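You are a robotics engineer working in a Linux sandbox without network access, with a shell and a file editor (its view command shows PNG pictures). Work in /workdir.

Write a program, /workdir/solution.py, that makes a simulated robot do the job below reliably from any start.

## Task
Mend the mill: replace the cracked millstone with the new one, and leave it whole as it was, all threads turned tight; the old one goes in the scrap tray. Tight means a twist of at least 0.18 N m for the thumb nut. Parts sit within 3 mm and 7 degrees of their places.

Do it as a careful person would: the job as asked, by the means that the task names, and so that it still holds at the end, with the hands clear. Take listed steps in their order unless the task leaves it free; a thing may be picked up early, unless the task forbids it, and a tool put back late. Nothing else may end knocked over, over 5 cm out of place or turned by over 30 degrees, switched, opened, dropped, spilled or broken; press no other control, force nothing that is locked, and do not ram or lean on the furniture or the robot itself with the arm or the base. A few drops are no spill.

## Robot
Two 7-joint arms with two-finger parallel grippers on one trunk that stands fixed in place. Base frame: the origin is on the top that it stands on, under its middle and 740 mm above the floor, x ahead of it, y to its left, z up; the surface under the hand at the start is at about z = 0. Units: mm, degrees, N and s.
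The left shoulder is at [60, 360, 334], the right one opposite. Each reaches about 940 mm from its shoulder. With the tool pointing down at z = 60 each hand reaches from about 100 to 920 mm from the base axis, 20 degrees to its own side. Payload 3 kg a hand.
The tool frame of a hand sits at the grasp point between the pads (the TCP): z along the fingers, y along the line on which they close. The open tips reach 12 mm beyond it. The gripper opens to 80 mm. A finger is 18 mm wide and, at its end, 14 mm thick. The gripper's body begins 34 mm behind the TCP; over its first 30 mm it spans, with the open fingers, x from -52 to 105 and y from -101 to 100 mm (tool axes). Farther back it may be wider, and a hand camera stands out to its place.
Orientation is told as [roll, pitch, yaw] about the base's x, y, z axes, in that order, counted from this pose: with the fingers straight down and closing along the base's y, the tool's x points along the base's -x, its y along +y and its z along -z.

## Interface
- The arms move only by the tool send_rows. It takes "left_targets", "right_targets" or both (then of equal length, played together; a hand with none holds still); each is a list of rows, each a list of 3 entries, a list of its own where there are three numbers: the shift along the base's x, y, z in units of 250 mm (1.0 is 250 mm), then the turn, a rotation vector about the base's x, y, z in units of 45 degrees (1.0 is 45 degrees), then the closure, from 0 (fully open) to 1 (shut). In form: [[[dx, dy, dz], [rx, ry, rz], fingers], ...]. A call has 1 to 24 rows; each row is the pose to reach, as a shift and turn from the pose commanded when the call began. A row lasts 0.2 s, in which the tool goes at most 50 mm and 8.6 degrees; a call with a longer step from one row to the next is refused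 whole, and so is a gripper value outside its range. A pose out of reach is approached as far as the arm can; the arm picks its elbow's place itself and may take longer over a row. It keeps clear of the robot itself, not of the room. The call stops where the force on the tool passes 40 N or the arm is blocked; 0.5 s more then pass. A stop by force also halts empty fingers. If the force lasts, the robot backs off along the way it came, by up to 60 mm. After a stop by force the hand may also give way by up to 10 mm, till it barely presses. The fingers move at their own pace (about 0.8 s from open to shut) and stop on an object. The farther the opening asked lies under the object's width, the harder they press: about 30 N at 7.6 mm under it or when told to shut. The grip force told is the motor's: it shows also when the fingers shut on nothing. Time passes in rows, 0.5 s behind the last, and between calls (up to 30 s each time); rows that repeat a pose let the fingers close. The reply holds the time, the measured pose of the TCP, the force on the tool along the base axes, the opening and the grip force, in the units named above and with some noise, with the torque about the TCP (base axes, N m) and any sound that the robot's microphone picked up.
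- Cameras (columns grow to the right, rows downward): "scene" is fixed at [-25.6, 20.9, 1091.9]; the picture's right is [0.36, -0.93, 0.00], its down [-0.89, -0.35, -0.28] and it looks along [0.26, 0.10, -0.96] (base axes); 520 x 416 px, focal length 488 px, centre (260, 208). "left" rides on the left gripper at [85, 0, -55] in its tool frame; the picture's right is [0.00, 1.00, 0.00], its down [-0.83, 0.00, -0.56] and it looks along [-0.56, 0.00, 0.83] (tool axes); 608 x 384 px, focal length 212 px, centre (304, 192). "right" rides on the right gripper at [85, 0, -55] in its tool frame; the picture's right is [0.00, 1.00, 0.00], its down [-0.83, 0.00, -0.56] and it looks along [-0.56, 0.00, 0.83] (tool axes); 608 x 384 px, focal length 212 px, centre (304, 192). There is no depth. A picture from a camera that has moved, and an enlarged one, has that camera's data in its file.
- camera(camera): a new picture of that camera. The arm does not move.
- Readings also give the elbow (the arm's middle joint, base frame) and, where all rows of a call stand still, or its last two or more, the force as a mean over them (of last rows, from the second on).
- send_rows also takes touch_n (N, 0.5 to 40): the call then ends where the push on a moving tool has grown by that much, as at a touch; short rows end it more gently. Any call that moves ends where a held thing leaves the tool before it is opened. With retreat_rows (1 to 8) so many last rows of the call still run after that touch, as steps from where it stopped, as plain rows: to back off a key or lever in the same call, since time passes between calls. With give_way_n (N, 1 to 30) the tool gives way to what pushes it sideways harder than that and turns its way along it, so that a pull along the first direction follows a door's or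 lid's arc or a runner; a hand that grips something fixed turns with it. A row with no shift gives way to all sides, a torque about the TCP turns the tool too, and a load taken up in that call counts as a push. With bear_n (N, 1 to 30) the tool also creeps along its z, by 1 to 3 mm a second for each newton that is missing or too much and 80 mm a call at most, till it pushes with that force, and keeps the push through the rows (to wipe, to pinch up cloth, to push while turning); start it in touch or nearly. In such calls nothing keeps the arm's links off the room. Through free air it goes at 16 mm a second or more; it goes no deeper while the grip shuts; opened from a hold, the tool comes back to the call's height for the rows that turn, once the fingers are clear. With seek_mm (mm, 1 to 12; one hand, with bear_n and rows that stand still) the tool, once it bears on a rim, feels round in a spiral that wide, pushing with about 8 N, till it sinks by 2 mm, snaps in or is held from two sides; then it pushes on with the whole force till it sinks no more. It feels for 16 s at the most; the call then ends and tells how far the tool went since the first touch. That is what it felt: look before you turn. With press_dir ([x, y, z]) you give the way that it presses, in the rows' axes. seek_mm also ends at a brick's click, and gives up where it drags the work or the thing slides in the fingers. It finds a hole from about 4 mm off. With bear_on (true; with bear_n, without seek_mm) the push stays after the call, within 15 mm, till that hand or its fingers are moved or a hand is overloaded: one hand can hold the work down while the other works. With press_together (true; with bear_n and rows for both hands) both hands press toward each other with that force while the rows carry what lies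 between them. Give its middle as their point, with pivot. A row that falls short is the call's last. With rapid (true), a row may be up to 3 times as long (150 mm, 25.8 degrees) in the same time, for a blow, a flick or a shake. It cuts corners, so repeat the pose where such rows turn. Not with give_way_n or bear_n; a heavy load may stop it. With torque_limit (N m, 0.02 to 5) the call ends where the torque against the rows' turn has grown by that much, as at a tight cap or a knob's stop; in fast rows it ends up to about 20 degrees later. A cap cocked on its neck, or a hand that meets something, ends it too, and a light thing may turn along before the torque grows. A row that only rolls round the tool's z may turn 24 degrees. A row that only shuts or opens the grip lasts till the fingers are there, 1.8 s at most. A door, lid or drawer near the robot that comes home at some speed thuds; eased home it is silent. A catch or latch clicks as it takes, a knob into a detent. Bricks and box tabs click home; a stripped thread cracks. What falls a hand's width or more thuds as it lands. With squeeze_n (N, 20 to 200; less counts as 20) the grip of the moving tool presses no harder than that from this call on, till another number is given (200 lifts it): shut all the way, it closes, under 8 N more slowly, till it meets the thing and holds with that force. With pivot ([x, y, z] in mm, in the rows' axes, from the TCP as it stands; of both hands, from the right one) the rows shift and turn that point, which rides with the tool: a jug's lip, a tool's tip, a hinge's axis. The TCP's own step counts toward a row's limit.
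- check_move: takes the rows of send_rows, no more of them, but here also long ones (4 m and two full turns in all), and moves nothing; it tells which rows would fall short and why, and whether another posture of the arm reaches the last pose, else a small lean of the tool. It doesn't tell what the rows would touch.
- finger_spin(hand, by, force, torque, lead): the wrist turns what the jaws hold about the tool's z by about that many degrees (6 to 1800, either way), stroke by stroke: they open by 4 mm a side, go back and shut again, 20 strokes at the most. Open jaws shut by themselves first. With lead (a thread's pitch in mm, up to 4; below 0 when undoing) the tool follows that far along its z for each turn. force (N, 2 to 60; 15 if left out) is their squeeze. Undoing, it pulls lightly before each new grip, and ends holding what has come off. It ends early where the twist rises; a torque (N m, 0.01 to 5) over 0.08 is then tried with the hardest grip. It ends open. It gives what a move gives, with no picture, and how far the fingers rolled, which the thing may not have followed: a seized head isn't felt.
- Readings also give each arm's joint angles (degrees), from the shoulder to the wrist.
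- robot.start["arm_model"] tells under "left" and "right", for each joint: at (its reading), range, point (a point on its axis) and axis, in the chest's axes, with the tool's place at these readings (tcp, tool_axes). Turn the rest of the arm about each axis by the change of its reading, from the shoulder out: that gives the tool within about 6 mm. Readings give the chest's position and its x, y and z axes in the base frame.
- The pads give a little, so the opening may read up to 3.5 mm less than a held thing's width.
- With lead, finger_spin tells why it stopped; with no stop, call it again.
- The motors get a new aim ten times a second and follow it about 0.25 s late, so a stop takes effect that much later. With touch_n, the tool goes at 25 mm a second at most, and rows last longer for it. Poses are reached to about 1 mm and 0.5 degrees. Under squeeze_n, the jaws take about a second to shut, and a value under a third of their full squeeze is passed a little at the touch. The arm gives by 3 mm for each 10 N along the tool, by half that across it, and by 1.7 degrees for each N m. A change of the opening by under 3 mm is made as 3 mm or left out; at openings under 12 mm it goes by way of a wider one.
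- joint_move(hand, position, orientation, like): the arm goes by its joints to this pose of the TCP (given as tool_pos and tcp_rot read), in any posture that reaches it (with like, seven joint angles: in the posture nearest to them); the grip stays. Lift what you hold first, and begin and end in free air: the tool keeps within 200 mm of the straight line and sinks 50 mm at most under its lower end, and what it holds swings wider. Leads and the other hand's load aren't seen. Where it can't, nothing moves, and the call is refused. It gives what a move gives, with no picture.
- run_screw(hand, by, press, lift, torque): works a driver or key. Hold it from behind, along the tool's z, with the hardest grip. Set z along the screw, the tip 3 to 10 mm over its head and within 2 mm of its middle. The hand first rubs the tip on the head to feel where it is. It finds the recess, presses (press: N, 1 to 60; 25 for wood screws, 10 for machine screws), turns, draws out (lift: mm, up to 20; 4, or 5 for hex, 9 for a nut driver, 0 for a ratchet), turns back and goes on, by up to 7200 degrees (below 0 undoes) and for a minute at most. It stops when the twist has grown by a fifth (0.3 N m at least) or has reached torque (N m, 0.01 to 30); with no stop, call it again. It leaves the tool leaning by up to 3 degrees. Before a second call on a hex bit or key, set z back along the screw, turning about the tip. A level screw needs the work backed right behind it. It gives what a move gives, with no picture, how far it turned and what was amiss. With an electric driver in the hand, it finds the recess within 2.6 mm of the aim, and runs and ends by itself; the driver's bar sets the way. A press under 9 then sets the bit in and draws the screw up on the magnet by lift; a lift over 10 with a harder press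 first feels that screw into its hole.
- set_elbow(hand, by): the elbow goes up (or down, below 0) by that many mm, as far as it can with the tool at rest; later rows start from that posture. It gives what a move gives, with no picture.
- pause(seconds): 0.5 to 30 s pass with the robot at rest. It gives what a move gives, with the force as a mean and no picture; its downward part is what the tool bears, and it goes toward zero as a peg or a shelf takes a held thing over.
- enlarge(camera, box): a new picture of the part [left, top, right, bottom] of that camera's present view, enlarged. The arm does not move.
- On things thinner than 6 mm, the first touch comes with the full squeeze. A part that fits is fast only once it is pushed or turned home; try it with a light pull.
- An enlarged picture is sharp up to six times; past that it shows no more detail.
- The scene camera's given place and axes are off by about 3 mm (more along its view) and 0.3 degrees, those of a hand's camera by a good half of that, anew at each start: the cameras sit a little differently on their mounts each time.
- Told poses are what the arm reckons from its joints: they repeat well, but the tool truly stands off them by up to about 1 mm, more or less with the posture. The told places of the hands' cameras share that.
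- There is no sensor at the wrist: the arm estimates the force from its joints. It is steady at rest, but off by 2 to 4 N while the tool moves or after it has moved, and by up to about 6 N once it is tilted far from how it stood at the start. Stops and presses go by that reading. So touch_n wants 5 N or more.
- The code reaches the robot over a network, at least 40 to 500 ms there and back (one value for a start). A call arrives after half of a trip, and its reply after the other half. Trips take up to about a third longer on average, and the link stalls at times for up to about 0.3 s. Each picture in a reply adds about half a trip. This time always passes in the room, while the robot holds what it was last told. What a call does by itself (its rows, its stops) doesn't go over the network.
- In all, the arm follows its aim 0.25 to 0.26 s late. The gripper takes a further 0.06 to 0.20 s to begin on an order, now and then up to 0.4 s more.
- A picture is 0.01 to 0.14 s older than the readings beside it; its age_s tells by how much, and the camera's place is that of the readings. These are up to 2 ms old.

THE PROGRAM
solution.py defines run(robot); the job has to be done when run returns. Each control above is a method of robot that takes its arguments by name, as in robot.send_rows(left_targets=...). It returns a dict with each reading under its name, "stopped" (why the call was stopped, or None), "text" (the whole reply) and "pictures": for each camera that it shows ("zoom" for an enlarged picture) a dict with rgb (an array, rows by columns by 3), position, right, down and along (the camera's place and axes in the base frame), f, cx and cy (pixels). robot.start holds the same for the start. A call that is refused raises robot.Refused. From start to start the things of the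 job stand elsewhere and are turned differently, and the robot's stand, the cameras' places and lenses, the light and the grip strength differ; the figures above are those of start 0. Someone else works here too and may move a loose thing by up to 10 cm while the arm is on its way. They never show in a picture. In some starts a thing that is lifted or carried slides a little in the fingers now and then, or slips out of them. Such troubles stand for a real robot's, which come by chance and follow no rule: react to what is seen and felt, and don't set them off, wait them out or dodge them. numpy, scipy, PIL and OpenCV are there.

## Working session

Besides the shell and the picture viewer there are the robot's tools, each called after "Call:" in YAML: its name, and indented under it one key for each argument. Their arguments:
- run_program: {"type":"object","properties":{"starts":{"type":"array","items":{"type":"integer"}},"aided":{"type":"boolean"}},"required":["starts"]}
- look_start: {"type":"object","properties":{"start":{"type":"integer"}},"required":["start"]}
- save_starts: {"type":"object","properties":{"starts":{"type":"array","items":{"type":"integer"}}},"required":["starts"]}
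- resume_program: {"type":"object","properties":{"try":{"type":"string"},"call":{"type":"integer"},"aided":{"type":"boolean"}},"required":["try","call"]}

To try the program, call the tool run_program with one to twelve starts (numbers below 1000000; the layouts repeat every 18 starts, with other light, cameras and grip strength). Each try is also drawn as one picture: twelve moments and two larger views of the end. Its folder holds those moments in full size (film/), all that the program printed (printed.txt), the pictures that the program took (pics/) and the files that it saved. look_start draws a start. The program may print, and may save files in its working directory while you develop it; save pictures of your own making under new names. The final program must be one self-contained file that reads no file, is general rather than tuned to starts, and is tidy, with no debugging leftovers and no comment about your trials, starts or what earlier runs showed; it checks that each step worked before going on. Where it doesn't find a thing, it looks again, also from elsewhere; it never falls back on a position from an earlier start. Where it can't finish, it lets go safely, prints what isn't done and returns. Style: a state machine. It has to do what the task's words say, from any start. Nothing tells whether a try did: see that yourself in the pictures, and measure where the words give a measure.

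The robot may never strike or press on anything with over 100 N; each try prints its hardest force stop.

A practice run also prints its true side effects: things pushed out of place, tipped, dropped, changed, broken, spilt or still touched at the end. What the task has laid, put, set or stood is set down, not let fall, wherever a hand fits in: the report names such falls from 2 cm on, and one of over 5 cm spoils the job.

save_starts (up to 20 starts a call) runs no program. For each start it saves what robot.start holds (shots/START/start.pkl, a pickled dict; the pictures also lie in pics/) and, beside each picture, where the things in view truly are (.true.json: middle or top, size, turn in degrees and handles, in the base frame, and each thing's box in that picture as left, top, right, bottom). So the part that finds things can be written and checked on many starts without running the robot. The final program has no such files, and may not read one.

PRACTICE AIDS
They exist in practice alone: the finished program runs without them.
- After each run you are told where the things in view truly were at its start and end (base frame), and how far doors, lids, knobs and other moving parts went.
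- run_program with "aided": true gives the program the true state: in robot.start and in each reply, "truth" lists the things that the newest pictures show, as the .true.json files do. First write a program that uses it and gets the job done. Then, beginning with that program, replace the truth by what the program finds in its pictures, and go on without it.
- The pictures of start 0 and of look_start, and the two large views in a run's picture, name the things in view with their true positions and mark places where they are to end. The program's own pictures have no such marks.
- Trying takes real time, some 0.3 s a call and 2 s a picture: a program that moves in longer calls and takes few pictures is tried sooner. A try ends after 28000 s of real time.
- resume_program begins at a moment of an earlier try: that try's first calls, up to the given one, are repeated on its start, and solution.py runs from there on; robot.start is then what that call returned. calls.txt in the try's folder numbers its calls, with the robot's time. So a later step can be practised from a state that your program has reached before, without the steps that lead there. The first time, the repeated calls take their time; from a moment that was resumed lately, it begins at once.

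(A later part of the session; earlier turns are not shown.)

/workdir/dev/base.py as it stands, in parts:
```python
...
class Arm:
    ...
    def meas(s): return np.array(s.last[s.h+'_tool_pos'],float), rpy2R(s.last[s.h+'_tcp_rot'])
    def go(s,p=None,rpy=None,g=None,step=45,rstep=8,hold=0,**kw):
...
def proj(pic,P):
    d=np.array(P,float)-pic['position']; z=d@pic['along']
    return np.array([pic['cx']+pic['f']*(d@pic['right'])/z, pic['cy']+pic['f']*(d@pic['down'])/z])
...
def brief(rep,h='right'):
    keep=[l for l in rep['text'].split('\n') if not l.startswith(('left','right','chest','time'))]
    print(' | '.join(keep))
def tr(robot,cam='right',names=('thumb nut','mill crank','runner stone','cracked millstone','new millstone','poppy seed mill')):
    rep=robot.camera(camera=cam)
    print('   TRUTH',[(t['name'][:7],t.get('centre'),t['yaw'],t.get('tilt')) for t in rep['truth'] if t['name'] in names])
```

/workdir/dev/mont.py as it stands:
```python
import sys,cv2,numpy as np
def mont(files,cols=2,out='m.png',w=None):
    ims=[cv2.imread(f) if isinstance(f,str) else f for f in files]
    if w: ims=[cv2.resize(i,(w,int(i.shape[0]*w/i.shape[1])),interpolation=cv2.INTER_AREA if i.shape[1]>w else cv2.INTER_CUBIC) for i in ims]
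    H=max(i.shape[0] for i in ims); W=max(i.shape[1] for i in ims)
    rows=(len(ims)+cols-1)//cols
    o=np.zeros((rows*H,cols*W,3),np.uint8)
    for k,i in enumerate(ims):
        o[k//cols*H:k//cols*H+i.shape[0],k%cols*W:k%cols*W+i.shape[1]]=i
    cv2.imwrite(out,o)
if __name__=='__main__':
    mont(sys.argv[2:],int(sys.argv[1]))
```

Call:
resume_program:
  try: "006_start0"
  call: 53
  aided: true

```text
start 0: the program ran to its end; ended at 304 s after 34 calls; force stops 0; side effects: none; picture: runs/007_start0/film.png
truly, at the start (base frame, mm): new millstone middle [283.0, 387.0, 8.0], turned 24.0 degrees; runner stone middle [360.0, 100.0, 107.0], turned -90.0 degrees; mill crank middle [360.0, 61.0, 142.0], turned -90.0 degrees; thumb nut middle [360.0, 100.0, 145.0], turned -90.0 degrees; cracked millstone middle [360.0, 100.0, 72.0], turned -90.0 degrees; scrap tray top [243.0, -90.0, 4.0], turned -70.0 degrees; leaflet middle [599.0, 467.0, 133.0], turned -86.0 degrees; poppy seed mill middle [348.0, 100.0, 75.0], turned -90.0 degrees
truly, at the end (base frame, mm): new millstone middle [360.0, 101.0, 72.0], turned 0.0 degrees; runner stone middle [241.0, -85.0, 47.0], turned -90.0 degrees; mill crank middle [420.0, -179.0, 22.0], turned -90.0 degrees; thumb nut middle [480.0, -40.0, 11.0], turned 129.0 degrees; cracked millstone middle [242.0, -88.0, 12.0], turned -89.0 degrees; poppy seed mill middle [348.0, 100.0, 75.0], turned -90.0 degrees; scrap tray middle [243.0, -90.0, 15.0], turned -70.0 degrees; leaflet middle [599.0, 467.0, 133.0], turned -86.0 degrees
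[-1.0, 0.3, -3.4]
   TRUTH [('cracked', [358.0, 103.0, 164.0], -90.0, 1)]
269.9 [243.1, -89.8, 180.0] [-0.2, 30.1, -70.3] [16, -30, 37, 171, 75, 44, 61] 56.9 [-0.3, 1.2, -3.1]
271.6 [243.9, -90.1, 40.3] [-0.2, 30.1, -70.4] [14, 15, 38, 158, 109, 17, 13] 56.9 [-0.8, 0.8, -4.0]
273.1 [242.5, -89.5, 35.8] [-0.2, 30.1, -70.4] [14, 16, 38, 157, 110, 17, 11] 56.9 [-0.8, 0.5, -3.8]
STOP stopped in row 4 (right hand): the force on the tool changed by as much as was asked; the 
275.1 [243.1, -90.4, 35.8] [-0.2, 30.1, -70.4] [14, 16, 38, 158, 110, 17, 11] 71.9 [-1.2, 0.4, -0.2]
276.4 [243.0, -90.5, 99.7] [-0.3, 30.1, -70.5] [12, -5, 43, 166, 92, 28, 38] 71.9 [-0.5, 0.6, -0.5]
   TRUTH [('cracked', [242.0, -88.0, 12.0], -89.0, 0)]
278.4 [243.5, -91.2, 239.9] [0.2, 44.7, -46.0] [10, -29, 25, 162, 59, 72, 43] 71.9 [-0.3, -0.6, -0.1]
280.3 [283.6, 99.4, 239.7] [-0.2, 44.8, -46.2] [15, 2, 38, 136, 59, 53, 57] 79.9 [-1.5, -0.4, 0.0]
282.5 [283.9, 385.5, 199.7] [-0.2, 44.8, -46.1] [45, 47, 30, 82, 31, 42, 88] 79.9 [-0.3, -0.7, 0.4]
284.3 [285.1, 384.7, 49.6] [0.1, 44.9, -46.1] [47, 64, 29, 76, 32, 34, 79] 79.9 [-0.5, 0.0, -0.1]
   TRUTH [('new mil', [283.0, 387.0, 8.0], 24.0, 0)]
286.6 [285.1, 384.2, 16.3] [0.2, 44.9, -46.1] [48, 68, 29, 74, 32, 34, 78] 79.9 [0.6, -0.3, -1.0]
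289.0 [285.1, 384.2, 16.4] [0.2, 44.9, -46.1] [48, 68, 29, 74, 32, 34, 78] 57.1 [0.4, -0.5, -0.9]
290.8 [283.4, 385.8, 199.7] [0.2, 44.8, -46.1] [46, 47, 29, 82, 32, 42, 88] 57.1 [-0.4, -0.9, -1.6]
   TRUTH [('new mil', [281.0, 389.0, 192.0], 24.0, 0)]
293.7 [361.3, 96.8, 179.7] [-0.2, 44.8, -70.1] [8, 14, 44, 135, 71, 30, 57] 57.1 [-2.1, 0.2, -2.5]
   TRUTH [('new mil', [360.0, 100.0, 172.0], 0.0, 0)]
296.3 [361.5, 97.2, 99.6] [-0.2, 44.8, -70.0] [10, 29, 42, 131, 76, 21, 44] 57.1 [-2.0, 0.5, -0.2]
   TRUTH [('new mil', [360.0, 100.0, 91.0], 0.0, 0)]
299.3 [361.6, 97.1, 80.2] [-0.1, 44.8, -70.0] [11, 32, 42, 130, 77, 20, 41] 57.1 [-1.5, 0.0, -0.3]
STOP stopped in row 9 (right hand): the force on the tool changed by as much as was asked; the 
stopped in row 9 (right hand): the force on the tool changed by as much as was asked; the commanded pose now lies on the row's line, as far along as the tool got
   TRUTH [('new mil', [360.0, 101.0, 72.0], 0.0, 0)]
301.6 [361.6, 97.1, 80.2] [-0.2, 44.8, -70.0] [11, 32, 42, 130, 77, 20, 41] 80.0 [-0.8, 0.4, -0.8]
303.2 [361.2, 96.8, 180.1] [-0.2, 44.8, -70.1] [8, 14, 44, 135, 71, 30, 57] 80.0 [-1.0, -0.4, -1.0]
   TRUTH [('new mil', [360.0, 101.0, 72.0], 0.0, 0)]
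```

```bash
cd /workdir; d=$(ls -d runs/* | tail -1); echo $d; cut -c1-250 $d/printed.txt | head -24;  cd $d/pics; python3 /workdir/dev/mont.py 3 $(ls *_right.png | tail -10| head -9); mv m.png /workdir/m0.png
```

```text
runs/007_start0
254.8 [359.7, 99.7, 229.7] [0.2, 0.3, 9.4] [25, 9, 32, 125, -6, 48, 52] 79.6 [-0.8, 0.1, -0.7]
258.0 [361.3, 97.3, 190.2] [-0.3, 44.9, -70.5] [14, 12, 38, 135, 72, 33, 58] 79.6 [-1.0, 0.4, -0.6]
259.7 [360.6, 97.4, 120.1] [-0.3, 44.9, -70.3] [15, 23, 37, 132, 78, 26, 46] 79.6 [-0.2, 0.3, 0.8]
   TRUTH []
262.0 [364.3, 95.0, 88.2] [0.6, 44.6, -70.0] [14, 29, 38, 130, 80, 22, 40] 79.6 [-1.3, -5.9, 23.6]
264.4 [362.5, 93.9, 88.1] [0.0, 44.7, -70.1] [14, 29, 38, 131, 80, 22, 41] 56.9 [-5.2, -11.7, 22.9]
   TRUTH [('cracked', [360.0, 100.0, 72.0], -90.0, 0)]
267.7 [360.6, 97.0, 180.1] [-0.2, 45.1, -70.3] [12, 13, 39, 135, 73, 31, 56] 56.9 [-1.0, 0.3, -3.4]
   TRUTH [('cracked', [358.0, 103.0, 164.0], -90.0, 1)]
269.9 [243.1, -89.8, 180.0] [-0.2, 30.1, -70.3] [16, -30, 37, 171, 75, 44, 61] 56.9 [-0.3, 1.2, -3.1]
271.6 [243.9, -90.1, 40.3] [-0.2, 30.1, -70.4] [14, 15, 38, 158, 109, 17, 13] 56.9 [-0.8, 0.8, -4.0]
273.1 [242.5, -89.5, 35.8] [-0.2, 30.1, -70.4] [14, 16, 38, 157, 110, 17, 11] 56.9 [-0.8, 0.5, -3.8]
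STOP stopped in row 4 (right hand): the force on the tool changed by as much as was asked; the 
275.1 [243.1, -90.4, 35.8] [-0.2, 30.1, -70.4] [14, 16, 38, 158, 110, 17, 11] 71.9 [-1.2, 0.4, -0.2]
276.4 [243.0, -90.5, 99.7] [-0.3, 30.1, -70.5] [12, -5, 43, 166, 92, 28, 38] 71.9 [-0.5, 0.6, -0.5]
   TRUTH [('cracked', [242.0, -88.0, 12.0], -89.0, 0)]
278.4 [243.5, -91.2, 239.9] [0.2, 44.7, -46.0] [10, -29, 25, 162, 59, 72, 43] 71.9 [-0.3, -0.6, -0.1]
280.3 [283.6, 99.4, 239.7] [-0.2, 44.8, -46.2] [15, 2, 38, 136, 59, 53, 57] 79.9 [-1.5, -0.4, 0.0]
282.5 [283.9, 385.5, 199.7] [-0.2, 44.8, -46.1] [45, 47, 30, 82, 31, 42, 88] 79.9 [-0.3, -0.7, 0.4]
284.3 [285.1, 384.7, 49.6] [0.1, 44.9, -46.1] [47, 64, 29, 76, 32, 34, 79] 79.9 [-0.5, 0.0, -0.1]
   TRUTH [('new mil', [283.0, 387.0, 8.0], 24.0, 0)]
286.6 [285.1, 384.2, 16.3] [0.2, 44.9, -46.1] [48, 68, 29, 74, 32, 34, 78] 79.9 [0.6, -0.3, -1.0]
289.0 [285.1, 384.2, 16.4] [0.2, 44.9, -46.1] [48, 68, 29, 74, 32, 34, 78] 57.1 [0.4, -0.5, -0.9]
290.8 [283.4, 385.8, 199.7] [0.2, 44.8, -46.1] [46, 47, 29, 82, 32, 42, 88] 57.1 [-0.4, -0.9, -1.6]
```

View /workdir/m0.png

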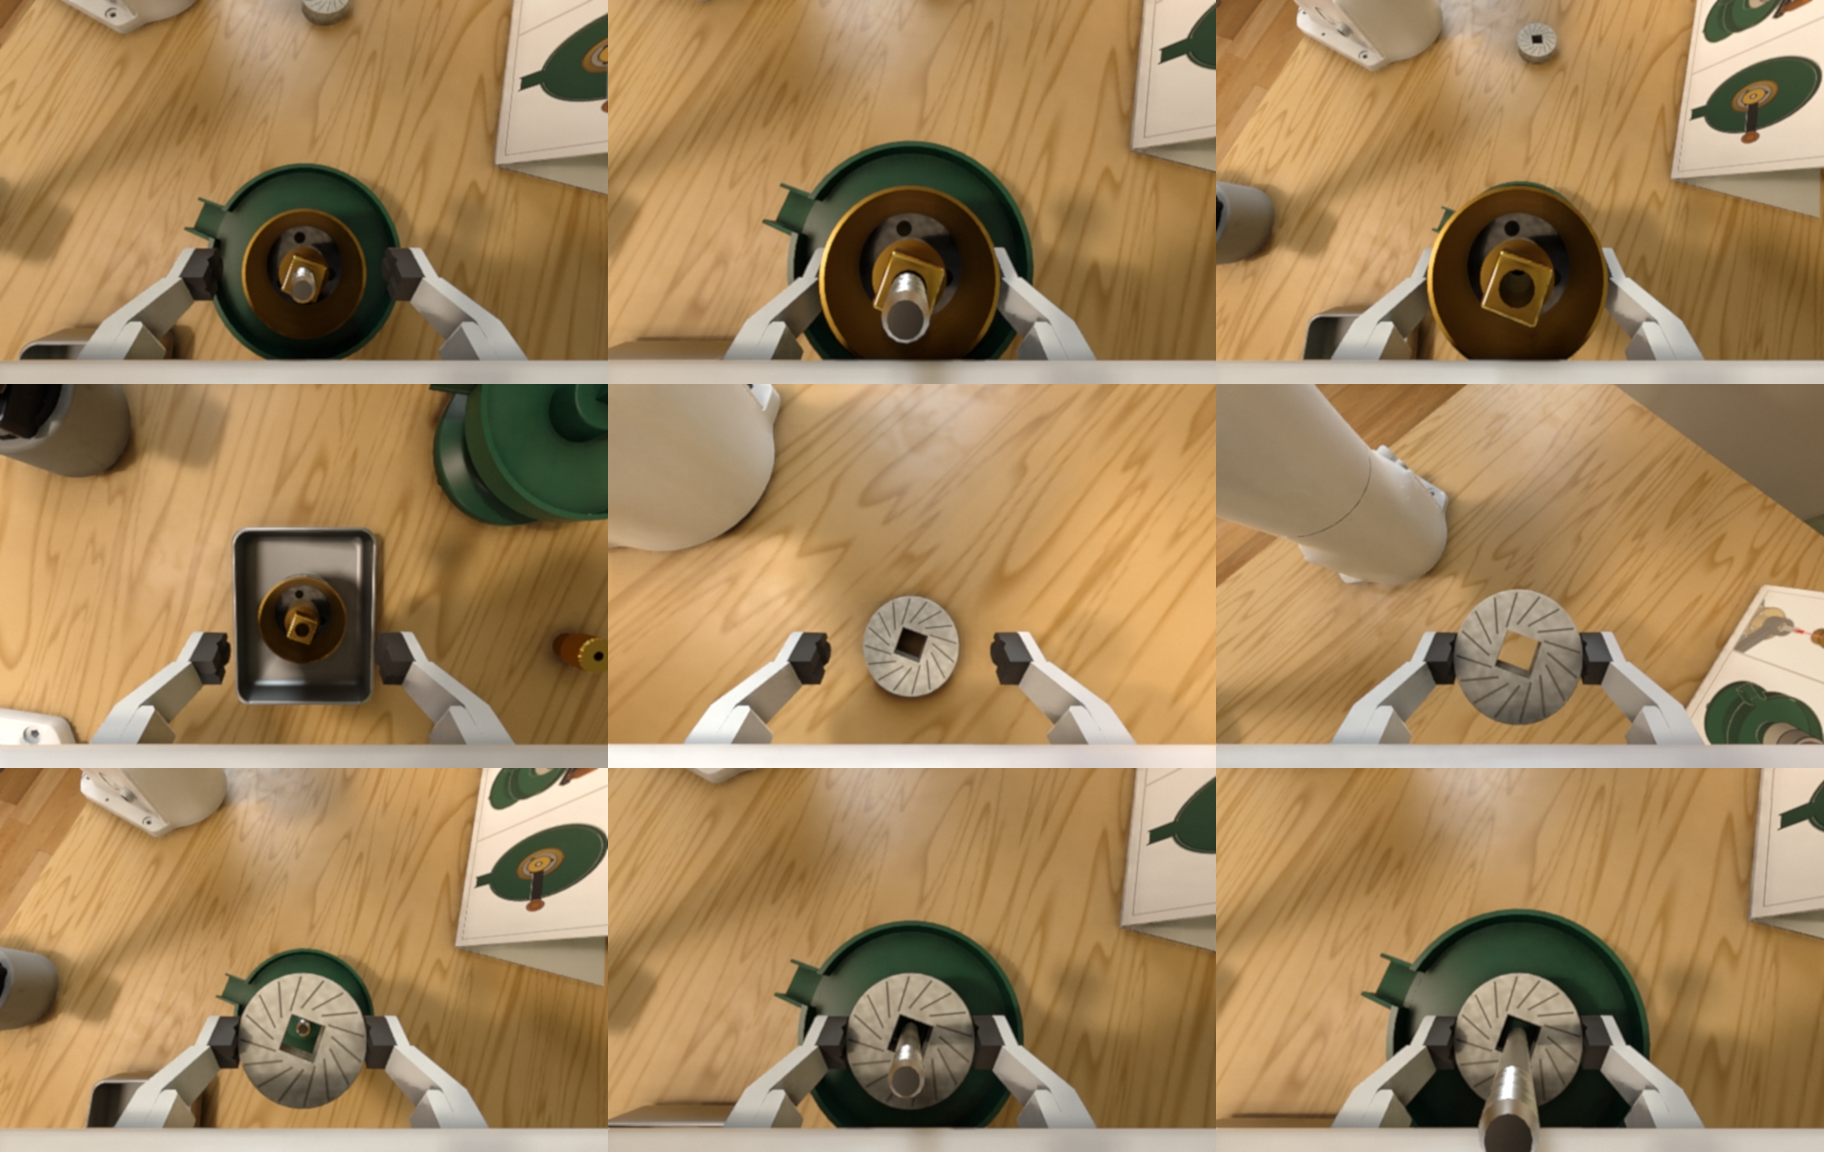

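```bash
cd /workdir; tail -4 runs/006_start0/calls.txt; cat dev/base.py > solution.py; cat >> solution.py <<'E'
def run(robot):
    rep=robot.pause(seconds=0.5); robot.start.update({k:v for k,v in rep.items() if k.startswith('right')})
    R=Arm(robot,'right')
    M=np.array([360,100,0.]); Z=np.array([0,0,1.])
    n=('runner stone',)
    R.go([500,60,220],g=0.6); R.go([500,60,80]); R.go([500,60,54],step=10,hold=1); R.go(g=1,hold=4,squeeze_n=60)
    R.go([500,60,220]); R.go([362.5,100,212],hold=1); tr(robot,names=n)
    rep=R.go([362.5,100,192],step=4,touch_n=6)
    if rep['stopped']:
        brief(R.go(hold=2,bear_n=8,seek_mm=5)); R.p,R.R=R.meas(); tr(robot,names=n)
    R.go([R.p[0],R.p[1],145],step=10); brief(R.go([R.p[0],R.p[1],128],step=4,touch_n=8)); tr(robot,names=n)
    R.go(g=0.6,hold=2); R.go(M+Z*200)
    n=('runner stone','mill crank')
    R.go([420,-140,200],g=0.4); R.go([420,-140,40]); R.go([420,-140,14],step=10,hold=1); R.go(g=1,hold=4)
    R.go([420,-140,190]); R.go([361.5,100,180],[0,0,93]); R.go([361.5,100,153],step=10,hold=1)
    rep=R.go([361.5,100,128],step=4,touch_n=6); tr(robot,names=n)
    if R.p[2]>138:
        brief(R.go(hold=2,bear_n=8,seek_mm=4)); R.p,R.R=R.meas(); tr(robot,names=n)
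    R.go(g=0.4,hold=2); R.go(M+Z*200); tr(robot,names=n)
    n=('runner stone','mill crank','thumb nut','poppy seed mill')
    R.go([480,-40,200],[0,0,90]); R.go([480,-40,45]); R.go([480,-40,22],step=10,hold=1); R.go(g=1,hold=4,squeeze_n=30)
    R.go([480,-40,200]); R.go([360,100,185],[0,0,180]); R.go([361,100,178],hold=1)
    rep=R.go([361,100,155],step=3,touch_n=6); tr(robot,names=n)
    brief(R.go(rpy=[0,0,10],rstep=20,bear_n=5)); R.p,R.R=R.meas(); tr(robot,names=n)
    brief(R.go(rpy=[0,0,-50],rstep=20,bear_n=5)); R.p,R.R=R.meas(); tr(robot,names=n)
    R.go(R.p+Z*2,hold=2); R.go(R.p-Z*2)
E
```

```text
66 271.8 s send_rows
67 273.4 s send_rows
68 273.8 s camera
69 274.2 s enlarge
```

Call:
resume_program:
  try: "006_start0"
  call: 69
  aided: true

```text
start 0: the program ran to its end; ended at 352 s after 45 calls; force stops 0; side effects: mill nut is still touched; picture: runs/008_start0/film.png
truly, at the start (base frame, mm): new millstone middle [283.0, 387.0, 8.0], turned 24.0 degrees; runner stone middle [360.0, 100.0, 107.0], turned -90.0 degrees; mill crank middle [360.0, 61.0, 142.0], turned -90.0 degrees; thumb nut middle [360.0, 100.0, 145.0], turned -90.0 degrees; cracked millstone middle [360.0, 100.0, 72.0], turned -90.0 degrees; scrap tray top [243.0, -90.0, 4.0], turned -70.0 degrees; leaflet middle [599.0, 467.0, 133.0], turned -86.0 degrees; poppy seed mill middle [348.0, 100.0, 75.0], turned -90.0 degrees
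truly, at the end (base frame, mm): new millstone middle [283.0, 387.0, 8.0], turned 24.0 degrees; runner stone middle [359.0, 100.0, 107.0], turned -87.0 degrees; mill crank middle [361.0, 60.0, 140.0], turned -87.0 degrees; thumb nut middle [360.0, 100.0, 152.0], turned -6.0 degrees; cracked millstone middle [360.0, 100.0, 72.0], turned -89.0 degrees; scrap tray top [243.0, -90.0, 4.0], turned -70.0 degrees; poppy seed mill middle [348.0, 100.0, 75.0], turned -90.0 degrees; scrap tray middle [243.0, -90.0, 15.0], turned -70.0 degrees; leaflet middle [599.0, 467.0, 133.0], turned -86.0 degrees
in, or is held from two sides; the com
the right tool went since the first touch: [-2.4, -0.6, -13.1] | stopped in row 3 (right hand): it sank and bears again, or is held from two sides; the commanded pose is now the measured one
   TRUTH [('runner ', [359.0, 100.0, 107.0], -87.0, 0), ('mill cr', [361.0, 61.0, 142.0], -87.0, 0)]
325.9 [359.3, 99.9, 133.8] [-0.1, 0.2, 93.1] [20, 22, 36, 127, -22, 37, -21] 48.4 [0.2, -0.6, -0.2]
327.1 [360.1, 99.5, 200.0] [-0.1, 0.1, 93.1] [16, 14, 41, 126, -13, 44, -27] 48.4 [0.7, 0.6, -0.9]
   TRUTH [('runner ', [359.0, 100.0, 107.0], -87.0, 0), ('mill cr', [361.0, 60.0, 140.0], -87.0, 3)]
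329.6 [479.9, -40.4, 199.5] [0.0, -0.1, 90.1] [2, 9, 35, 131, -7, 42, -48] 48.4 [0.5, -0.8, -0.6]
331.2 [480.3, -40.3, 44.8] [0.0, 0.0, 90.1] [12, 30, 23, 129, -27, 25, -34] 48.4 [0.5, -0.3, -1.8]
332.8 [480.1, -40.2, 22.2] [0.0, 0.0, 90.1] [14, 33, 20, 128, -29, 23, -32] 48.4 [1.1, -1.5, -0.6]
335.0 [480.0, -40.3, 21.8] [0.0, 0.0, 90.1] [14, 33, 20, 128, -29, 23, -32] 29.2 [-0.3, -1.2, 0.6]
336.8 [479.7, -40.2, 199.5] [0.1, 0.0, 90.1] [2, 9, 36, 131, -8, 42, -47] 29.2 [0.3, -0.1, -1.4]
340.0 [359.8, 99.9, 185.2] [0.0, 0.2, 179.7] [8, 18, 50, 126, -20, 44, -108] 29.2 [0.7, -0.2, -1.6]
341.2 [361.0, 100.0, 177.5] [0.0, 0.2, -179.9] [8, 19, 49, 126, -22, 43, -108] 29.2 [-0.5, -0.2, -1.6]
343.3 [360.3, 100.3, 163.4] [0.0, 0.2, -179.9] [10, 21, 47, 126, -24, 41, -107] 29.2 [0.5, -1.2, 0.4]
STOP stopped in row 7 (right hand): the force on the tool changed by as much as was asked; the 
   TRUTH [('runner ', [359.0, 100.0, 107.0], -87.0, 0), ('mill cr', [361.0, 60.0, 140.0], -87.0, 3), ('thumb n', [360.0, 100.0, 152.0], -139.0, 0), ('poppy s', [348.0, 100.0, 75.0], -90.0, 0)]
346.7 [359.3, 100.3, 163.1] [0.0, 0.1, 9.7] [36, 15, 21, 127, -8, 39, 53] 28.8 [-6.1, 0.0, 3.8]

   TRUTH [('runner ', [359.0, 100.0, 107.0], -87.0, 0), ('mill cr', [361.0, 60.0, 140.0], -87.0, 3), ('thumb n', [360.0, 100.0, 152.0], 54.0, 0), ('poppy s', [348.0, 100.0, 75.0], -90.0, 0)]
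348.8 [359.4, 100.9, 162.5] [0.0, -0.1, -49.9] [44, 15, 13, 127, -5, 39, 111] 28.8 [-3.9, 2.0, 4.1]

   TRUTH [('runner ', [359.0, 100.0, 107.0], -87.0, 0), ('mill cr', [361.0, 60.0, 140.0], -87.0, 3), ('thumb n', [360.0, 100.0, 152.0], -6.0, 0), ('poppy s', [348.0, 100.0, 75.0], -90.0, 0)]
350.6 [359.4, 100.9, 162.5] [-0.1, -0.1, -50.1] [44, 15, 13, 127, -5, 39, 111] 28.8 [-2.9, 3.9, -0.3]
351.6 [359.4, 100.9, 162.5] [-0.1, -0.1, -50.2] [44, 15, 13, 127, -5, 39, 111] 28.8 [-3.5, 3.3, 1.7]
```

```bash
cd /workdir; d=$(ls -d runs/* | tail -1); echo $d; cut -c1-450 $d/printed.txt | head -36; tail -1 $d/calls.txt
```

```text
runs/008_start0
277.3 [500.4, 59.9, 220.1] [0.0, 0.1, 90.3] [13, 21, 33, 112, -14, 51, -37] 32.0 [1.0, -0.2, -0.4]
278.9 [499.7, 60.7, 80.3] [-0.1, 0.1, 90.2] [18, 35, 26, 113, -25, 37, -30] 32.0 [0.6, 0.9, -0.8]
280.6 [499.9, 60.2, 53.6] [-0.1, 0.1, 90.2] [20, 38, 24, 112, -27, 35, -29] 32.0 [-0.7, -0.5, 0.1]
282.8 [500.0, 60.2, 53.7] [-0.1, 0.1, 90.2] [20, 38, 24, 112, -27, 35, -29] 13.8 [-0.3, -0.2, 0.2]
284.6 [499.8, 60.0, 219.8] [-0.1, 0.1, 90.2] [13, 20, 33, 112, -14, 51, -37] 13.8 [0.2, -0.9, -1.6]
286.4 [362.2, 99.8, 212.1] [-0.1, 0.1, 90.2] [19, 12, 38, 126, -11, 46, -26] 13.8 [1.1, 0.1, -3.8]
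   TRUTH [('runner ', [363.0, 100.0, 185.0], -90.0, 0)]
288.5 [363.0, 99.9, 203.7] [-0.1, 0.1, 90.2] [19, 13, 38, 126, -12, 45, -25] 13.8 [0.8, 0.2, -2.9]
STOP stopped in row 4 (right hand): the force on the tool changed by as much as was asked; the 
296.9 [360.3, 99.8, 133.6] [0.0, 0.0, 90.2] [23, 21, 34, 127, -20, 36, -20] 13.8 [-0.7, -0.2, -1.7]
STOP stopped in row 3 (right hand): it sank and bears again, or is held from two sides; the com
the right tool went since the first touch: [-2.9, -0.7, -69.9] | stopped in row 3 (right hand): it sank and bears again, or is held from two sides; the commanded pose is now the measured one
   TRUTH [('runner ', [360.0, 100.0, 107.0], -90.0, 0)]
298.6 [359.8, 99.6, 144.8] [0.0, 0.0, 90.2] [22, 20, 34, 127, -18, 38, -21] 13.8 [-0.1, -0.1, -2.4]
300.5 [360.1, 99.8, 133.6] [0.0, 0.0, 90.2] [23, 21, 34, 127, -20, 36, -20] 13.8 [-0.2, -1.5, -1.0]
STOP stopped in row 5 (right hand): the force on the tool changed by as much as was asked; the 
stopped in row 5 (right hand): the force on the tool changed by as much as was asked; the commanded pose now lies on the row's line, as far along as the tool got
   TRUTH [('runner ', [360.0, 100.0, 107.0], -90.0, 0)]
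302.5 [360.1, 99.7, 133.6] [0.0, 0.0, 90.2] [23, 21, 34, 127, -20, 36, -20] 31.8 [-0.2, -1.6, 0.5]
303.7 [360.2, 99.7, 200.0] [0.0, -0.1, 90.2] [19, 13, 38, 126, -12, 44, -25] 31.8 [0.0, -1.4, -0.3]
305.7 [420.1, -140.0, 199.7] [0.0, -0.3, 90.3] [6, -10, 26, 151, 8, 38, -64] 47.8 [-0.1, 0.3, -0.3]
307.3 [419.8, -140.0, 39.9] [0.0, 0.0, 90.2] [11, 20, 16, 149, -24, 13, -41] 47.8 [0.9, -1.0, 0.2]
308.9 [420.0, -140.4, 13.7] [0.0, 0.0, 90.2] [15, 24, 11, 148, -28, 9, -38] 47.8 [0.3, -1.1, 0.6]
311.2 [420.0, -140.5, 13.7] [0.0, 0.0, 90.2] [15, 24, 10, 148, -28, 9, -38] 29.4 [0.3, -1.0, 0.4]
312.8 [420.2, -140.2, 189.4] [0.0, -0.1, 90.2] [1, -9, 31, 151, 8, 36, -64] 29.4 [0.3, -0.2, -1.5]
315.0 [360.9, 100.3, 180.1] [-0.3, -0.2, 93.0] [17, 16, 40, 127, -16, 42, -25] 29.4 [0.2, -0.3, -1.7]
316.6 [361.3, 100.2, 153.0] [-0.3, -0.2, 93.0] [19, 20, 38, 127, -20, 39, -23] 29.4 [1.0, 0.1, -1.9]
318.2 [361.4, 100.5, 146.5] [-0.3, -0.2, 93.0] [19, 21, 37, 127, -20, 38, -22] 29.4 [-0.1, -0.8, -0.6]
STOP stopped in row 4 (right hand): the force on the tool changed by as much as was asked; the 
   TRUTH [('runner ', [360.0, 100.0, 107.0], -90.0, 0), ('mill cr', [363.0, 62.0, 155.0], -87.0, 0)]
323.6 [359.3, 99.9, 133.9] [-0.1, 0.2, 93.1] [20, 22, 36, 127, -22, 37, -21] 29.4 [0.3, -1.1, 0.7]
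STOP stopped in row 3 (right hand): it sank and bears again, or is held from two sides; the com
the right tool went since the first touch: [-2.4, -0.6, -13.1] | stopped in row 3 (right hand): it sank and bears again, or is held from two sides; the commanded pose is now the measured one
   TRUTH [('runner ', [359.0, 100.0, 107.0], -87.0, 0), ('mill cr', [361.0, 61.0, 142.0], -87.0, 0)]
325.9 [359.3, 99.9, 133.8] [-0.1, 0.2, 93.1] [20, 22, 36, 127, -22, 37, -21] 48.4 [0.2, -0.6, -0.2]
327.1 [360.1, 99.5, 200.0] [-0.1, 0.1, 93.1] [16, 14, 41, 126, -13, 44, -27] 48.4 [0.7, 0.6, -0.9]
114 351.6 s send_rows
```

```bash
cd /workdir; cat dev/base.py > solution.py; cat >> solution.py <<'E'
def run(robot):
    n=('runner stone','mill crank','thumb nut','poppy seed mill')
    def show(tag,rep):
        print(tag,rep['time'],rep['right_tool_pos'],rep['right_tcp_rot'],rep['right_joint angles'][6],rep['right_width'],rep['right_grip_force'],rep['right_contact_force'],rep['right_moment'],(rep['stopped'] or '')[:100])
        brief(rep) if not rep['stopped'] and len(rep['text'].split('\n'))>21 else None
        return rep
    op=1-40/80
    rep=robot.pause(seconds=0.5)
    for k in range(9):
        p=np.array(rep['right_tool_pos']); d=np.array([360-p[0],100-p[1],0])/250
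        N=int((rep['right_joint angles'][6]+180)/24)
        rows=[[[0,0,0],[0,0,0],op]]+[[list(d),[0,0,23.5*i/45],op] for i in range(1,N+1)]+[[list(d),[0,0,23.5*N/45],1.0]]
        rep=show('back',robot.send_rows(right_targets=rows,squeeze_n=30))
        step=23.5 if k<5 else 8
        N=12 if k<5 else 24
        rows=[[[0,0,-1.25*step*i/360/250],[0,0,-step*i/45],1.0] for i in range(1,N+1)]
        rep=show('turn',robot.send_rows(right_targets=rows,torque_limit=0.15))
        if k in(2,4) or rep['stopped']: tr(robot,names=n)
        if rep['stopped']: break
    show('pause',robot.pause(seconds=0.5))
    for lim in (0.25,0.35):
        rows=[[[0,0,0],[0,0,-1.5*i/45],1.0] for i in range(1,21)]
        rep=show('tight',robot.send_rows(right_targets=rows,torque_limit=lim)); tr(robot,names=n)
        show('pause',robot.pause(seconds=0.5))
E
```

```text
(no output)
```

Call:
resume_program:
  try: "008_start0"
  call: 114
  aided: true

```text
start 0: the program ran to its end; ended at 434 s after 27 calls; force stops 0; side effects: mill nut is still touched; picture: runs/009_start0/film.png
truly, at the start (base frame, mm): new millstone middle [283.0, 387.0, 8.0], turned 24.0 degrees; runner stone middle [360.0, 100.0, 107.0], turned -90.0 degrees; mill crank middle [360.0, 61.0, 142.0], turned -90.0 degrees; thumb nut middle [360.0, 100.0, 145.0], turned -90.0 degrees; cracked millstone middle [360.0, 100.0, 72.0], turned -90.0 degrees; scrap tray top [243.0, -90.0, 4.0], turned -70.0 degrees; leaflet middle [599.0, 467.0, 133.0], turned -86.0 degrees; poppy seed mill middle [348.0, 100.0, 75.0], turned -90.0 degrees
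truly, at the end (base frame, mm): new millstone middle [283.0, 387.0, 8.0], turned 24.0 degrees; runner stone middle [360.0, 100.0, 106.0], turned -87.0 degrees; mill crank middle [361.0, 61.0, 142.0], turned -88.0 degrees; thumb nut middle [360.0, 100.0, 145.0], turned -162.0 degrees; cracked millstone middle [360.0, 100.0, 72.0], turned -89.0 degrees; scrap tray top [243.0, -90.0, 4.0], turned -70.0 degrees; poppy seed mill middle [348.0, 100.0, 75.0], turned -90.0 degrees; scrap tray middle [243.0, -90.0, 15.0], turned -70.0 degrees; leaflet middle [599.0, 467.0, 133.0], turned -86.0 degrees
9 29.3 29.7 [-2.9, 4.2, -0.2] [0.11, 0.05, 0.04] 
back 391.9 [359.7, 99.4, 156.8] [-0.1, -0.4, -127.7] -155.0 29.2 30.0 [-3.6, 2.0, 0.0] [0.04, 0.07, 0.02] 
turn 395.5 [360.2, 100.1, 155.7] [0.1, -0.4, -49.6] 109.9 28.8 29.4 [-3.8, 3.7, -1.4] [-0.02, 0.02, -0.08] 
   TRUTH [('runner ', [360.0, 100.0, 107.0], -87.0, 0), ('mill cr', [362.0, 60.0, 140.0], -87.0, 3), ('thumb n', [360.0, 100.0, 147.0], 25.0, 0), ('poppy s', [348.0, 100.0, 75.0], -90.0, 0)]
back 401.0 [360.0, 99.7, 155.9] [-0.1, -0.4, -127.6] -155.0 29.6 30.2 [-3.1, 3.0, 0.4] [0.1, 0.18, 0.09] 
turn 406.6 [360.5, 100.2, 155.3] [0.1, -0.4, 40.4] 23.5 29.6 30.2 [-1.4, 9.0, 0.4] [-0.19, -0.18, 0.1] 
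back 410.6 [359.6, 99.3, 154.8] [-0.1, -0.3, -131.8] -151.0 29.4 30.2 [-2.7, 3.8, -0.5] [-0.16, 0.23, 0.07] 
turn 416.3 [360.8, 100.1, 154.3] [0.1, -0.5, 36.3] 27.5 29.4 29.5 [1.4, 8.6, -0.3] [-0.04, 0.08, 0.0] 
back 420.6 [359.4, 99.2, 154.2] [0.1, -0.1, -135.7] -147.2 28.8 30.0 [-2.3, 1.2, -0.8] [-0.04, 0.04, 0.03] 
turn 425.5 [360.5, 101.1, 153.9] [0.0, -0.5, 68.2] -2.8 28.8 29.9 [-0.9, 2.7, -0.9] [-0.1, -0.07, -0.13] stopped in row 21 (right hand): the torque grew by the amount asked; the commanded pose is now the m
   TRUTH [('runner ', [360.0, 100.0, 106.0], -87.0, 0), ('mill cr', [361.0, 61.0, 142.0], -88.0, 0), ('thumb n', [360.0, 100.0, 145.0], -157.0, 0), ('poppy s', [348.0, 100.0, 75.0], -90.0, 0)]
pause 427.3 [360.5, 101.1, 153.9] [0.0, -0.5, 68.3] -2.9 28.8 29.4 [-0.8, 4.0, -1.1] [0.03, -0.14, -0.03] 
tight 428.8 [360.5, 101.1, 153.9] [0.0, -0.5, 65.4] -0.2 28.8 30.1 [-0.2, 0.6, -0.1] [0.18, 0.04, -0.25] stopped in row 3 (right hand): the torque grew by the amount asked; the commanded pose is now the me
   TRUTH [('runner ', [360.0, 100.0, 106.0], -87.0, 0), ('mill cr', [361.0, 61.0, 142.0], -88.0, 0), ('thumb n', [360.0, 100.0, 145.0], -159.0, 0), ('poppy s', [348.0, 100.0, 75.0], -90.0, 0)]
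pause 430.5 [360.5, 101.1, 153.9] [0.0, -0.5, 65.6] -0.3 28.8 29.6 [-0.2, -0.1, -0.2] [0.26, 0.15, -0.19] 
tight 432.0 [360.6, 101.1, 153.9] [0.0, -0.5, 63.2] 2.0 28.8 29.7 [-0.8, -1.2, 2.5] [-0.1, 0.04, -0.11] stopped in row 3 (right hand): the torque grew by the amount asked; the commanded pose is now the me
   TRUTH [('runner ', [360.0, 100.0, 106.0], -87.0, 0), ('mill cr', [361.0, 61.0, 142.0], -88.0, 0), ('thumb n', [360.0, 100.0, 145.0], -162.0, 0), ('poppy s', [348.0, 100.0, 75.0], -90.0, 0)]
pause 433.8 [360.6, 101.1, 153.9] [0.0, -0.5, 63.2] 1.9 28.8 30.6 [1.2, 2.4, 0.3] [-0.02, 0.12, -0.02]
```

```bash
cd /workdir; d=$(ls -d runs/* | tail -1); echo $d; cut -c1-250 $d/printed.txt | grep -v '^$' | head -16; tail -1 $d/calls.txt
```

```text
runs/009_start0
back 357.9 [360.1, 100.5, 160.5] [0.0, -0.5, -127.6] -154.4 29.6 29.9 [-2.9, 2.1, 0.1] [0.14, 0.09, 0.03] 
turn 361.6 [359.7, 100.3, 159.5] [0.0, -0.5, -49.6] 110.5 29.6 30.2 [-2.9, 2.8, -0.3] [0.13, 0.19, -0.08] 
back 366.4 [359.8, 99.9, 159.4] [0.2, -0.1, -127.6] -154.4 29.2 30.0 [-2.5, 3.5, 0.0] [-0.09, 0.03, 0.13] 
turn 369.6 [360.0, 99.8, 158.6] [0.0, -0.5, -49.5] 110.1 28.8 30.1 [-1.6, 3.3, -0.5] [0.03, 0.16, -0.04] 
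back 374.6 [360.4, 100.6, 159.0] [0.2, -0.2, -127.6] -154.6 29.5 29.8 [-3.5, 1.9, -0.1] [0.15, 0.1, 0.0] 
turn 378.3 [359.9, 100.6, 158.0] [0.1, -0.1, -49.6] 109.8 29.5 30.4 [-5.5, 2.5, -1.1] [0.02, 0.2, 0.09] 
   TRUTH [('runner ', [360.0, 100.0, 107.0], -87.0, 0), ('mill cr', [362.0, 60.0, 140.0], -87.0, 3), ('thumb n', [360.0, 100.0, 149.0], -135.0, 0), ('poppy s', [348.0, 100.0, 75.0], -90.0, 0)]
back 383.8 [359.9, 99.9, 157.9] [0.2, -0.1, -127.5] -154.8 29.4 30.2 [-2.8, 3.0, -0.8] [0.2, 0.14, 0.09] 
turn 387.1 [360.1, 100.0, 156.6] [0.1, -0.3, -49.6] 109.9 29.3 29.7 [-2.9, 4.2, -0.2] [0.11, 0.05, 0.04] 
back 391.9 [359.7, 99.4, 156.8] [-0.1, -0.4, -127.7] -155.0 29.2 30.0 [-3.6, 2.0, 0.0] [0.04, 0.07, 0.02] 
turn 395.5 [360.2, 100.1, 155.7] [0.1, -0.4, -49.6] 109.9 28.8 29.4 [-3.8, 3.7, -1.4] [-0.02, 0.02, -0.08] 
   TRUTH [('runner ', [360.0, 100.0, 107.0], -87.0, 0), ('mill cr', [362.0, 60.0, 140.0], -87.0, 3), ('thumb n', [360.0, 100.0, 147.0], 25.0, 0), ('poppy s', [348.0, 100.0, 75.0], -90.0, 0)]
back 401.0 [360.0, 99.7, 155.9] [-0.1, -0.4, -127.6] -155.0 29.6 30.2 [-3.1, 3.0, 0.4] [0.1, 0.18, 0.09] 
turn 406.6 [360.5, 100.2, 155.3] [0.1, -0.4, 40.4] 23.5 29.6 30.2 [-1.4, 9.0, 0.4] [-0.19, -0.18, 0.1] 
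back 410.6 [359.6, 99.3, 154.8] [-0.1, -0.3, -131.8] -151.0 29.4 30.2 [-2.7, 3.8, -0.5] [-0.16, 0.23, 0.07] 
turn 416.3 [360.8, 100.1, 154.3] [0.1, -0.5, 36.3] 27.5 29.4 29.5 [1.4, 8.6, -0.3] [-0.04, 0.08, 0.0] 
141 433.8 s pause
```

```bash
cd /workdir; sed -n 132,137p runs/009_start0/calls.txt; cat dev/base.py > solution.py; cat >> solution.py <<'E'
def run(robot):
    def rd(tag,rep,n=4):
        reps=[rep]+[robot.pause(seconds=0.5) for i in range(n)]
        m=np.array([r['right_moment'][2] for r in reps])
        t=[x for x in rep.get('truth',[]) if x['name'] in('thumb nut','poppy seed mill','mill crank')]
        print(tag,rep['time'],reps[-1]['right_tcp_rot'][2],m,round(m[1:].mean(),3),[x['yaw'] for x in t],(rep['stopped'] or '')[:150],[l for l in rep['text'].split('\n') if not l.startswith(('left','right','chest','time','stopped'))])
    rd('rest',robot.pause(seconds=0.5),8)
    tot=0
    for d in [.3,.3,.4,1,1,2,2,3,3,4,4,5,5,10,10,20]:
        tot+=d
        rep=robot.send_rows(right_targets=[[[0,0,0],[0,0,-d*i/3/45],1.0] for i in (1,2,3)])
        rd(round(tot,1),rep,3)
    tr(robot)
E
```

```text
132 420.6 s send_rows
133 425.5 s send_rows
134 425.8 s camera
135 427.3 s pause
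136 428.8 s send_rows
137 429.1 s camera
```

Call:
resume_program:
  try: "009_start0"
  call: 135
  aided: true

```text
start 0: the program ran to its end; ended at 525 s after 74 calls; force stops 0; side effects: mill nut is still touched; picture: runs/010_start0/film.png
truly, at the start (base frame, mm): new millstone middle [283.0, 387.0, 8.0], turned 24.0 degrees; runner stone middle [360.0, 100.0, 107.0], turned -90.0 degrees; mill crank middle [360.0, 61.0, 142.0], turned -90.0 degrees; thumb nut middle [360.0, 100.0, 145.0], turned -90.0 degrees; cracked millstone middle [360.0, 100.0, 72.0], turned -90.0 degrees; scrap tray top [243.0, -90.0, 4.0], turned -70.0 degrees; leaflet middle [599.0, 467.0, 133.0], turned -86.0 degrees; poppy seed mill middle [348.0, 100.0, 75.0], turned -90.0 degrees
truly, at the end (base frame, mm): new millstone middle [283.0, 387.0, 8.0], turned 24.0 degrees; runner stone middle [360.0, 100.0, 106.0], turned -87.0 degrees; mill crank middle [361.0, 61.0, 142.0], turned -88.0 degrees; thumb nut middle [360.0, 100.0, 145.0], turned -171.0 degrees; cracked millstone middle [360.0, 100.0, 72.0], turned -89.0 degrees; scrap tray top [243.0, -90.0, 4.0], turned -70.0 degrees; poppy seed mill middle [348.0, 100.0, 75.0], turned -90.0 degrees; scrap tray middle [243.0, -90.0, 15.0], turned -70.0 degrees; leaflet middle [599.0, 467.0, 133.0], turned -86.0 degrees
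rest 428.6 68.3 [-0.04  0.01 -0.07  0.01  0.04 -0.02 -0.02 -0.05  0.03] -0.009 [-88.0, -157.0, -90.0]  []
0.3 440.5 67.9 [ 0.18  0.06 -0.02 -0.08] -0.013 [-88.0, -157.0, -90.0]  []
0.6 445.8 67.9 [ 0.03 -0.04 -0.02 -0.08] -0.047 [-88.0, -157.0, -90.0]  []
1.0 451.1 67.5 [0.11 0.07 0.06 0.09] 0.073 [-88.0, -157.0, -90.0]  []
2.0 456.4 66.5 [ 0.26  0.16 -0.06  0.09] 0.063 [-88.0, -158.0, -90.0]  []
3.0 461.8 65.5 [ 0.18  0.01  0.05 -0.09] -0.01 [-88.0, -159.0, -90.0]  []
5.0 467.1 63.5 [0.22 0.21 0.11 0.25] 0.19 [-88.0, -161.0, -90.0]  []
7.0 472.4 61.5 [0.34 0.08 0.16 0.04] 0.093 [-88.0, -163.0, -90.0]  []
10.0 477.7 58.4 [0.24 0.06 0.13 0.18] 0.123 [-88.0, -166.0, -90.0]  []
13.0 483.1 55.4 [0.53 0.46 0.18 0.12] 0.253 [-88.0, -168.0, -90.0]  []
17.0 488.3 51.5 [ 0.38  0.06  0.01 -0.03] 0.013 [-88.0, -170.0, -90.0]  []
21.0 493.7 47.6 [0.41 0.36 0.29 0.22] 0.29 [-88.0, -171.0, -90.0]  []
26.0 499.0 42.4 [ 0.25  0.02 -0.06  0.02] -0.007 [-88.0, -171.0, -90.0]  []
31.0 504.3 37.5 [ 0.06  0.15  0.11 -0.11] 0.05 [-88.0, -171.0, -90.0]  []
41.0 509.7 26.8 [-0.08 -0.3  -0.36 -0.4 ] -0.353 [-88.0, -171.0, -90.0]  []
51.0 515.1 17.6 [0.33 0.12 0.11 0.14] 0.123 [-88.0, -171.0, -90.0]  []
71.0 520.4 -2.8 [0.1  0.13 0.11 0.09] 0.11 [-88.0, -172.0, -90.0]  []
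   TRUTH [('new mil', [283.0, 387.0, 8.0], 24.0, 0), ('runner ', [360.0, 100.0, 106.0], -87.0, 0), ('mill cr', [361.0, 61.0, 142.0], -88.0, 0), ('thumb n', [360.0, 100.0, 145.0], -171.0, 0), ('cracked', [360.0, 100.0, 72.0], -89.0, 0), ('poppy s', [348.0, 100.0, 75.0], -90.0, 0)]
```

```bash
cd /workdir; cat dev/base.py > solution.py; cat >> solution.py <<'E'
def run(robot):
    def rd(tag,rep):
        t=[x for x in rep.get('truth',[]) if x['name'] in('thumb nut','poppy seed mill','mill crank')]
        print(tag,rep['time'],rep['right_tcp_rot'],rep['right_tool_pos'],rep['right_moment'][2],rep['right_grip_force'],[(x['yaw'],x['centre'][2]) for x in t],(rep['stopped'] or '')[:250],[l for l in rep['text'].split('\n') if not l.startswith(('left','right','chest','time','stopped'))])
    for tq in (0.2,0.3,0.45):
        rd(('spin',tq),robot.finger_spin(hand='right',by=40,torque=tq,lead=1.25,force=30))
    for sq in (30,45,60,200):
        robot.send_rows(right_targets=[[[0,0,0],[0,0,0],0.5],[[0,0,0],[0,0,20/45],0.5],[[0,0,0],[0,0,20/45],1.0]],squeeze_n=sq)
        rd(('slip',sq),robot.send_rows(right_targets=[[[0,0,0],[0,0,-4*i/45],1.0] for i in range(1,8)]))
E
```

```text
(no output)
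```

Call:
resume_program:
  try: "009_start0"
  call: 135
  aided: true

```text
start 0: the program ran to its end; ended at 482 s after 11 calls; force stops 0; side effects: mill nut is still touched; picture: runs/011_start0/film.png
truly, at the start (base frame, mm): new millstone middle [283.0, 387.0, 8.0], turned 24.0 degrees; runner stone middle [360.0, 100.0, 107.0], turned -90.0 degrees; mill crank middle [360.0, 61.0, 142.0], turned -90.0 degrees; thumb nut middle [360.0, 100.0, 145.0], turned -90.0 degrees; cracked millstone middle [360.0, 100.0, 72.0], turned -90.0 degrees; scrap tray top [243.0, -90.0, 4.0], turned -70.0 degrees; leaflet middle [599.0, 467.0, 133.0], turned -86.0 degrees; poppy seed mill middle [348.0, 100.0, 75.0], turned -90.0 degrees
truly, at the end (base frame, mm): new millstone middle [283.0, 387.0, 8.0], turned 24.0 degrees; runner stone middle [360.0, 100.0, 106.0], turned -87.0 degrees; mill crank middle [361.0, 61.0, 142.0], turned -88.0 degrees; thumb nut middle [360.0, 100.0, 145.0], turned -171.0 degrees; cracked millstone middle [360.0, 100.0, 72.0], turned -89.0 degrees; scrap tray top [243.0, -90.0, 4.0], turned -70.0 degrees; poppy seed mill middle [348.0, 100.0, 75.0], turned -90.0 degrees; scrap tray middle [243.0, -90.0, 15.0], turned -70.0 degrees; leaflet middle [599.0, 467.0, 133.0], turned -86.0 degrees
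('spin', 0.2) 438.7 [0.0, -0.5, 66.2] [360.7, 101.0, 153.8] -0.11 0.0 [(-88.0, 142.0), (-159.0, 145.0), (-90.0, 75.0)] the twist at the wrist rose to the torque asked for ['fingers rolled: 2.0', 'strokes: 2']
('spin', 0.3) 450.9 [0.0, -0.5, 62.4] [360.9, 101.1, 153.7] -0.01 0.1 [(-88.0, 142.0), (-163.0, 145.0), (-90.0, 75.0)] the twist at the wrist rose to the torque asked for ['fingers rolled: 1.0', 'strokes: 2']
('spin', 0.45) 463.2 [0.0, -0.5, 53.1] [361.2, 101.3, 153.6] -0.05 0.1 [(-88.0, 142.0), (-170.0, 145.0), (-90.0, 75.0)] the twist at the wrist rose to the torque asked for ['fingers rolled: 2.0', 'strokes: 2']
('slip', 30) 467.6 [0.0, -0.5, 45.7] [361.6, 101.5, 153.2] 0.36 29.9 [(-88.0, 142.0), (-171.0, 145.0), (-90.0, 75.0)]  []
('slip', 45) 472.3 [0.0, -0.5, 37.3] [361.7, 101.3, 153.2] 0.08 30.2 [(-88.0, 142.0), (-171.0, 145.0), (-90.0, 75.0)]  []
('slip', 60) 476.7 [0.0, -0.5, 29.2] [361.7, 101.0, 153.6] 0.05 29.3 [(-88.0, 142.0), (-171.0, 145.0), (-90.0, 75.0)]  []
('slip', 200) 481.5 [0.0, -0.5, 21.9] [361.5, 100.6, 153.6] 0.5 29.8 [(-88.0, 142.0), (-171.0, 145.0), (-90.0, 75.0)]  []
```

```bash
cd /workdir; cat dev/base.py > solution.py; cat >> solution.py <<'E'
import pickle
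def u(a): return np.array([math.cos(math.radians(a)),math.sin(math.radians(a)),0])
def run(robot):
    L=Arm(robot,'left'); R=Arm(robot,'right'); Z=np.array([0,0,1.]); log=[]; truth={}
    def shot(tag,A,P=None,half=None):
        rep=robot.camera(camera=A.h); pic=rep['pictures'][A.h]
        for t in rep['truth']: truth.setdefault(t['name'],t)
        log.append((tag,pic,A.meas()))
        if P is not None:
            c=proj(pic,P); r=pic['f']*half/((np.array(P)-pic['position'])@pic['along'])
            b=[int(max(0,c[0]-r*608/384)),int(max(0,c[1]-r)),int(min(608,c[0]+r*608/384)),int(min(384,c[1]+r))]
            log.append((tag+'z',robot.enlarge(camera=A.h,box=b)['pictures']['zoom'],A.meas()))
    for t in robot.start['truth']: truth.setdefault(t['name'],t)
    L.go([330,520,520],[0,0,0],rapid=True,step=70); shot('left',L)
    R.go([420,0,430],[0,34,0]); shot('s1',R)
    R.go([400,30,430],[0,0,0]); shot('s2',R)
    M=np.array(truth['thumb nut']['centre'])*[1,1,0]; az=math.degrees(math.atan2(M[1]+360,M[0]-60))
    for k,rel in enumerate((-80,10,100)):
        R.go(M+Z*215,[0,0,az+rel],rapid=k>0,rstep=20 if k else 8); shot(f'm{k}',R,M+Z*115,50)
    S=np.array(truth['new millstone']['centre'])*[1,1,0]; az=math.degrees(math.atan2(S[1]+360,S[0]-60))
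    R.go(S-60*u(az)+Z*240,[0,0,az]); shot('stone',R,S+Z*16,60)
    S=np.array(truth['scrap tray'].get('centre',truth['scrap tray'].get('top')))*[1,1,0]; az=math.degrees(math.atan2(S[1]+360,S[0]-60))
    R.go(S+60*u(az)+Z*240,[0,30,az]); shot('tray',R)
    pickle.dump((log,truth),open('log.pkl','wb'))
E
```

```text
(no output)
```

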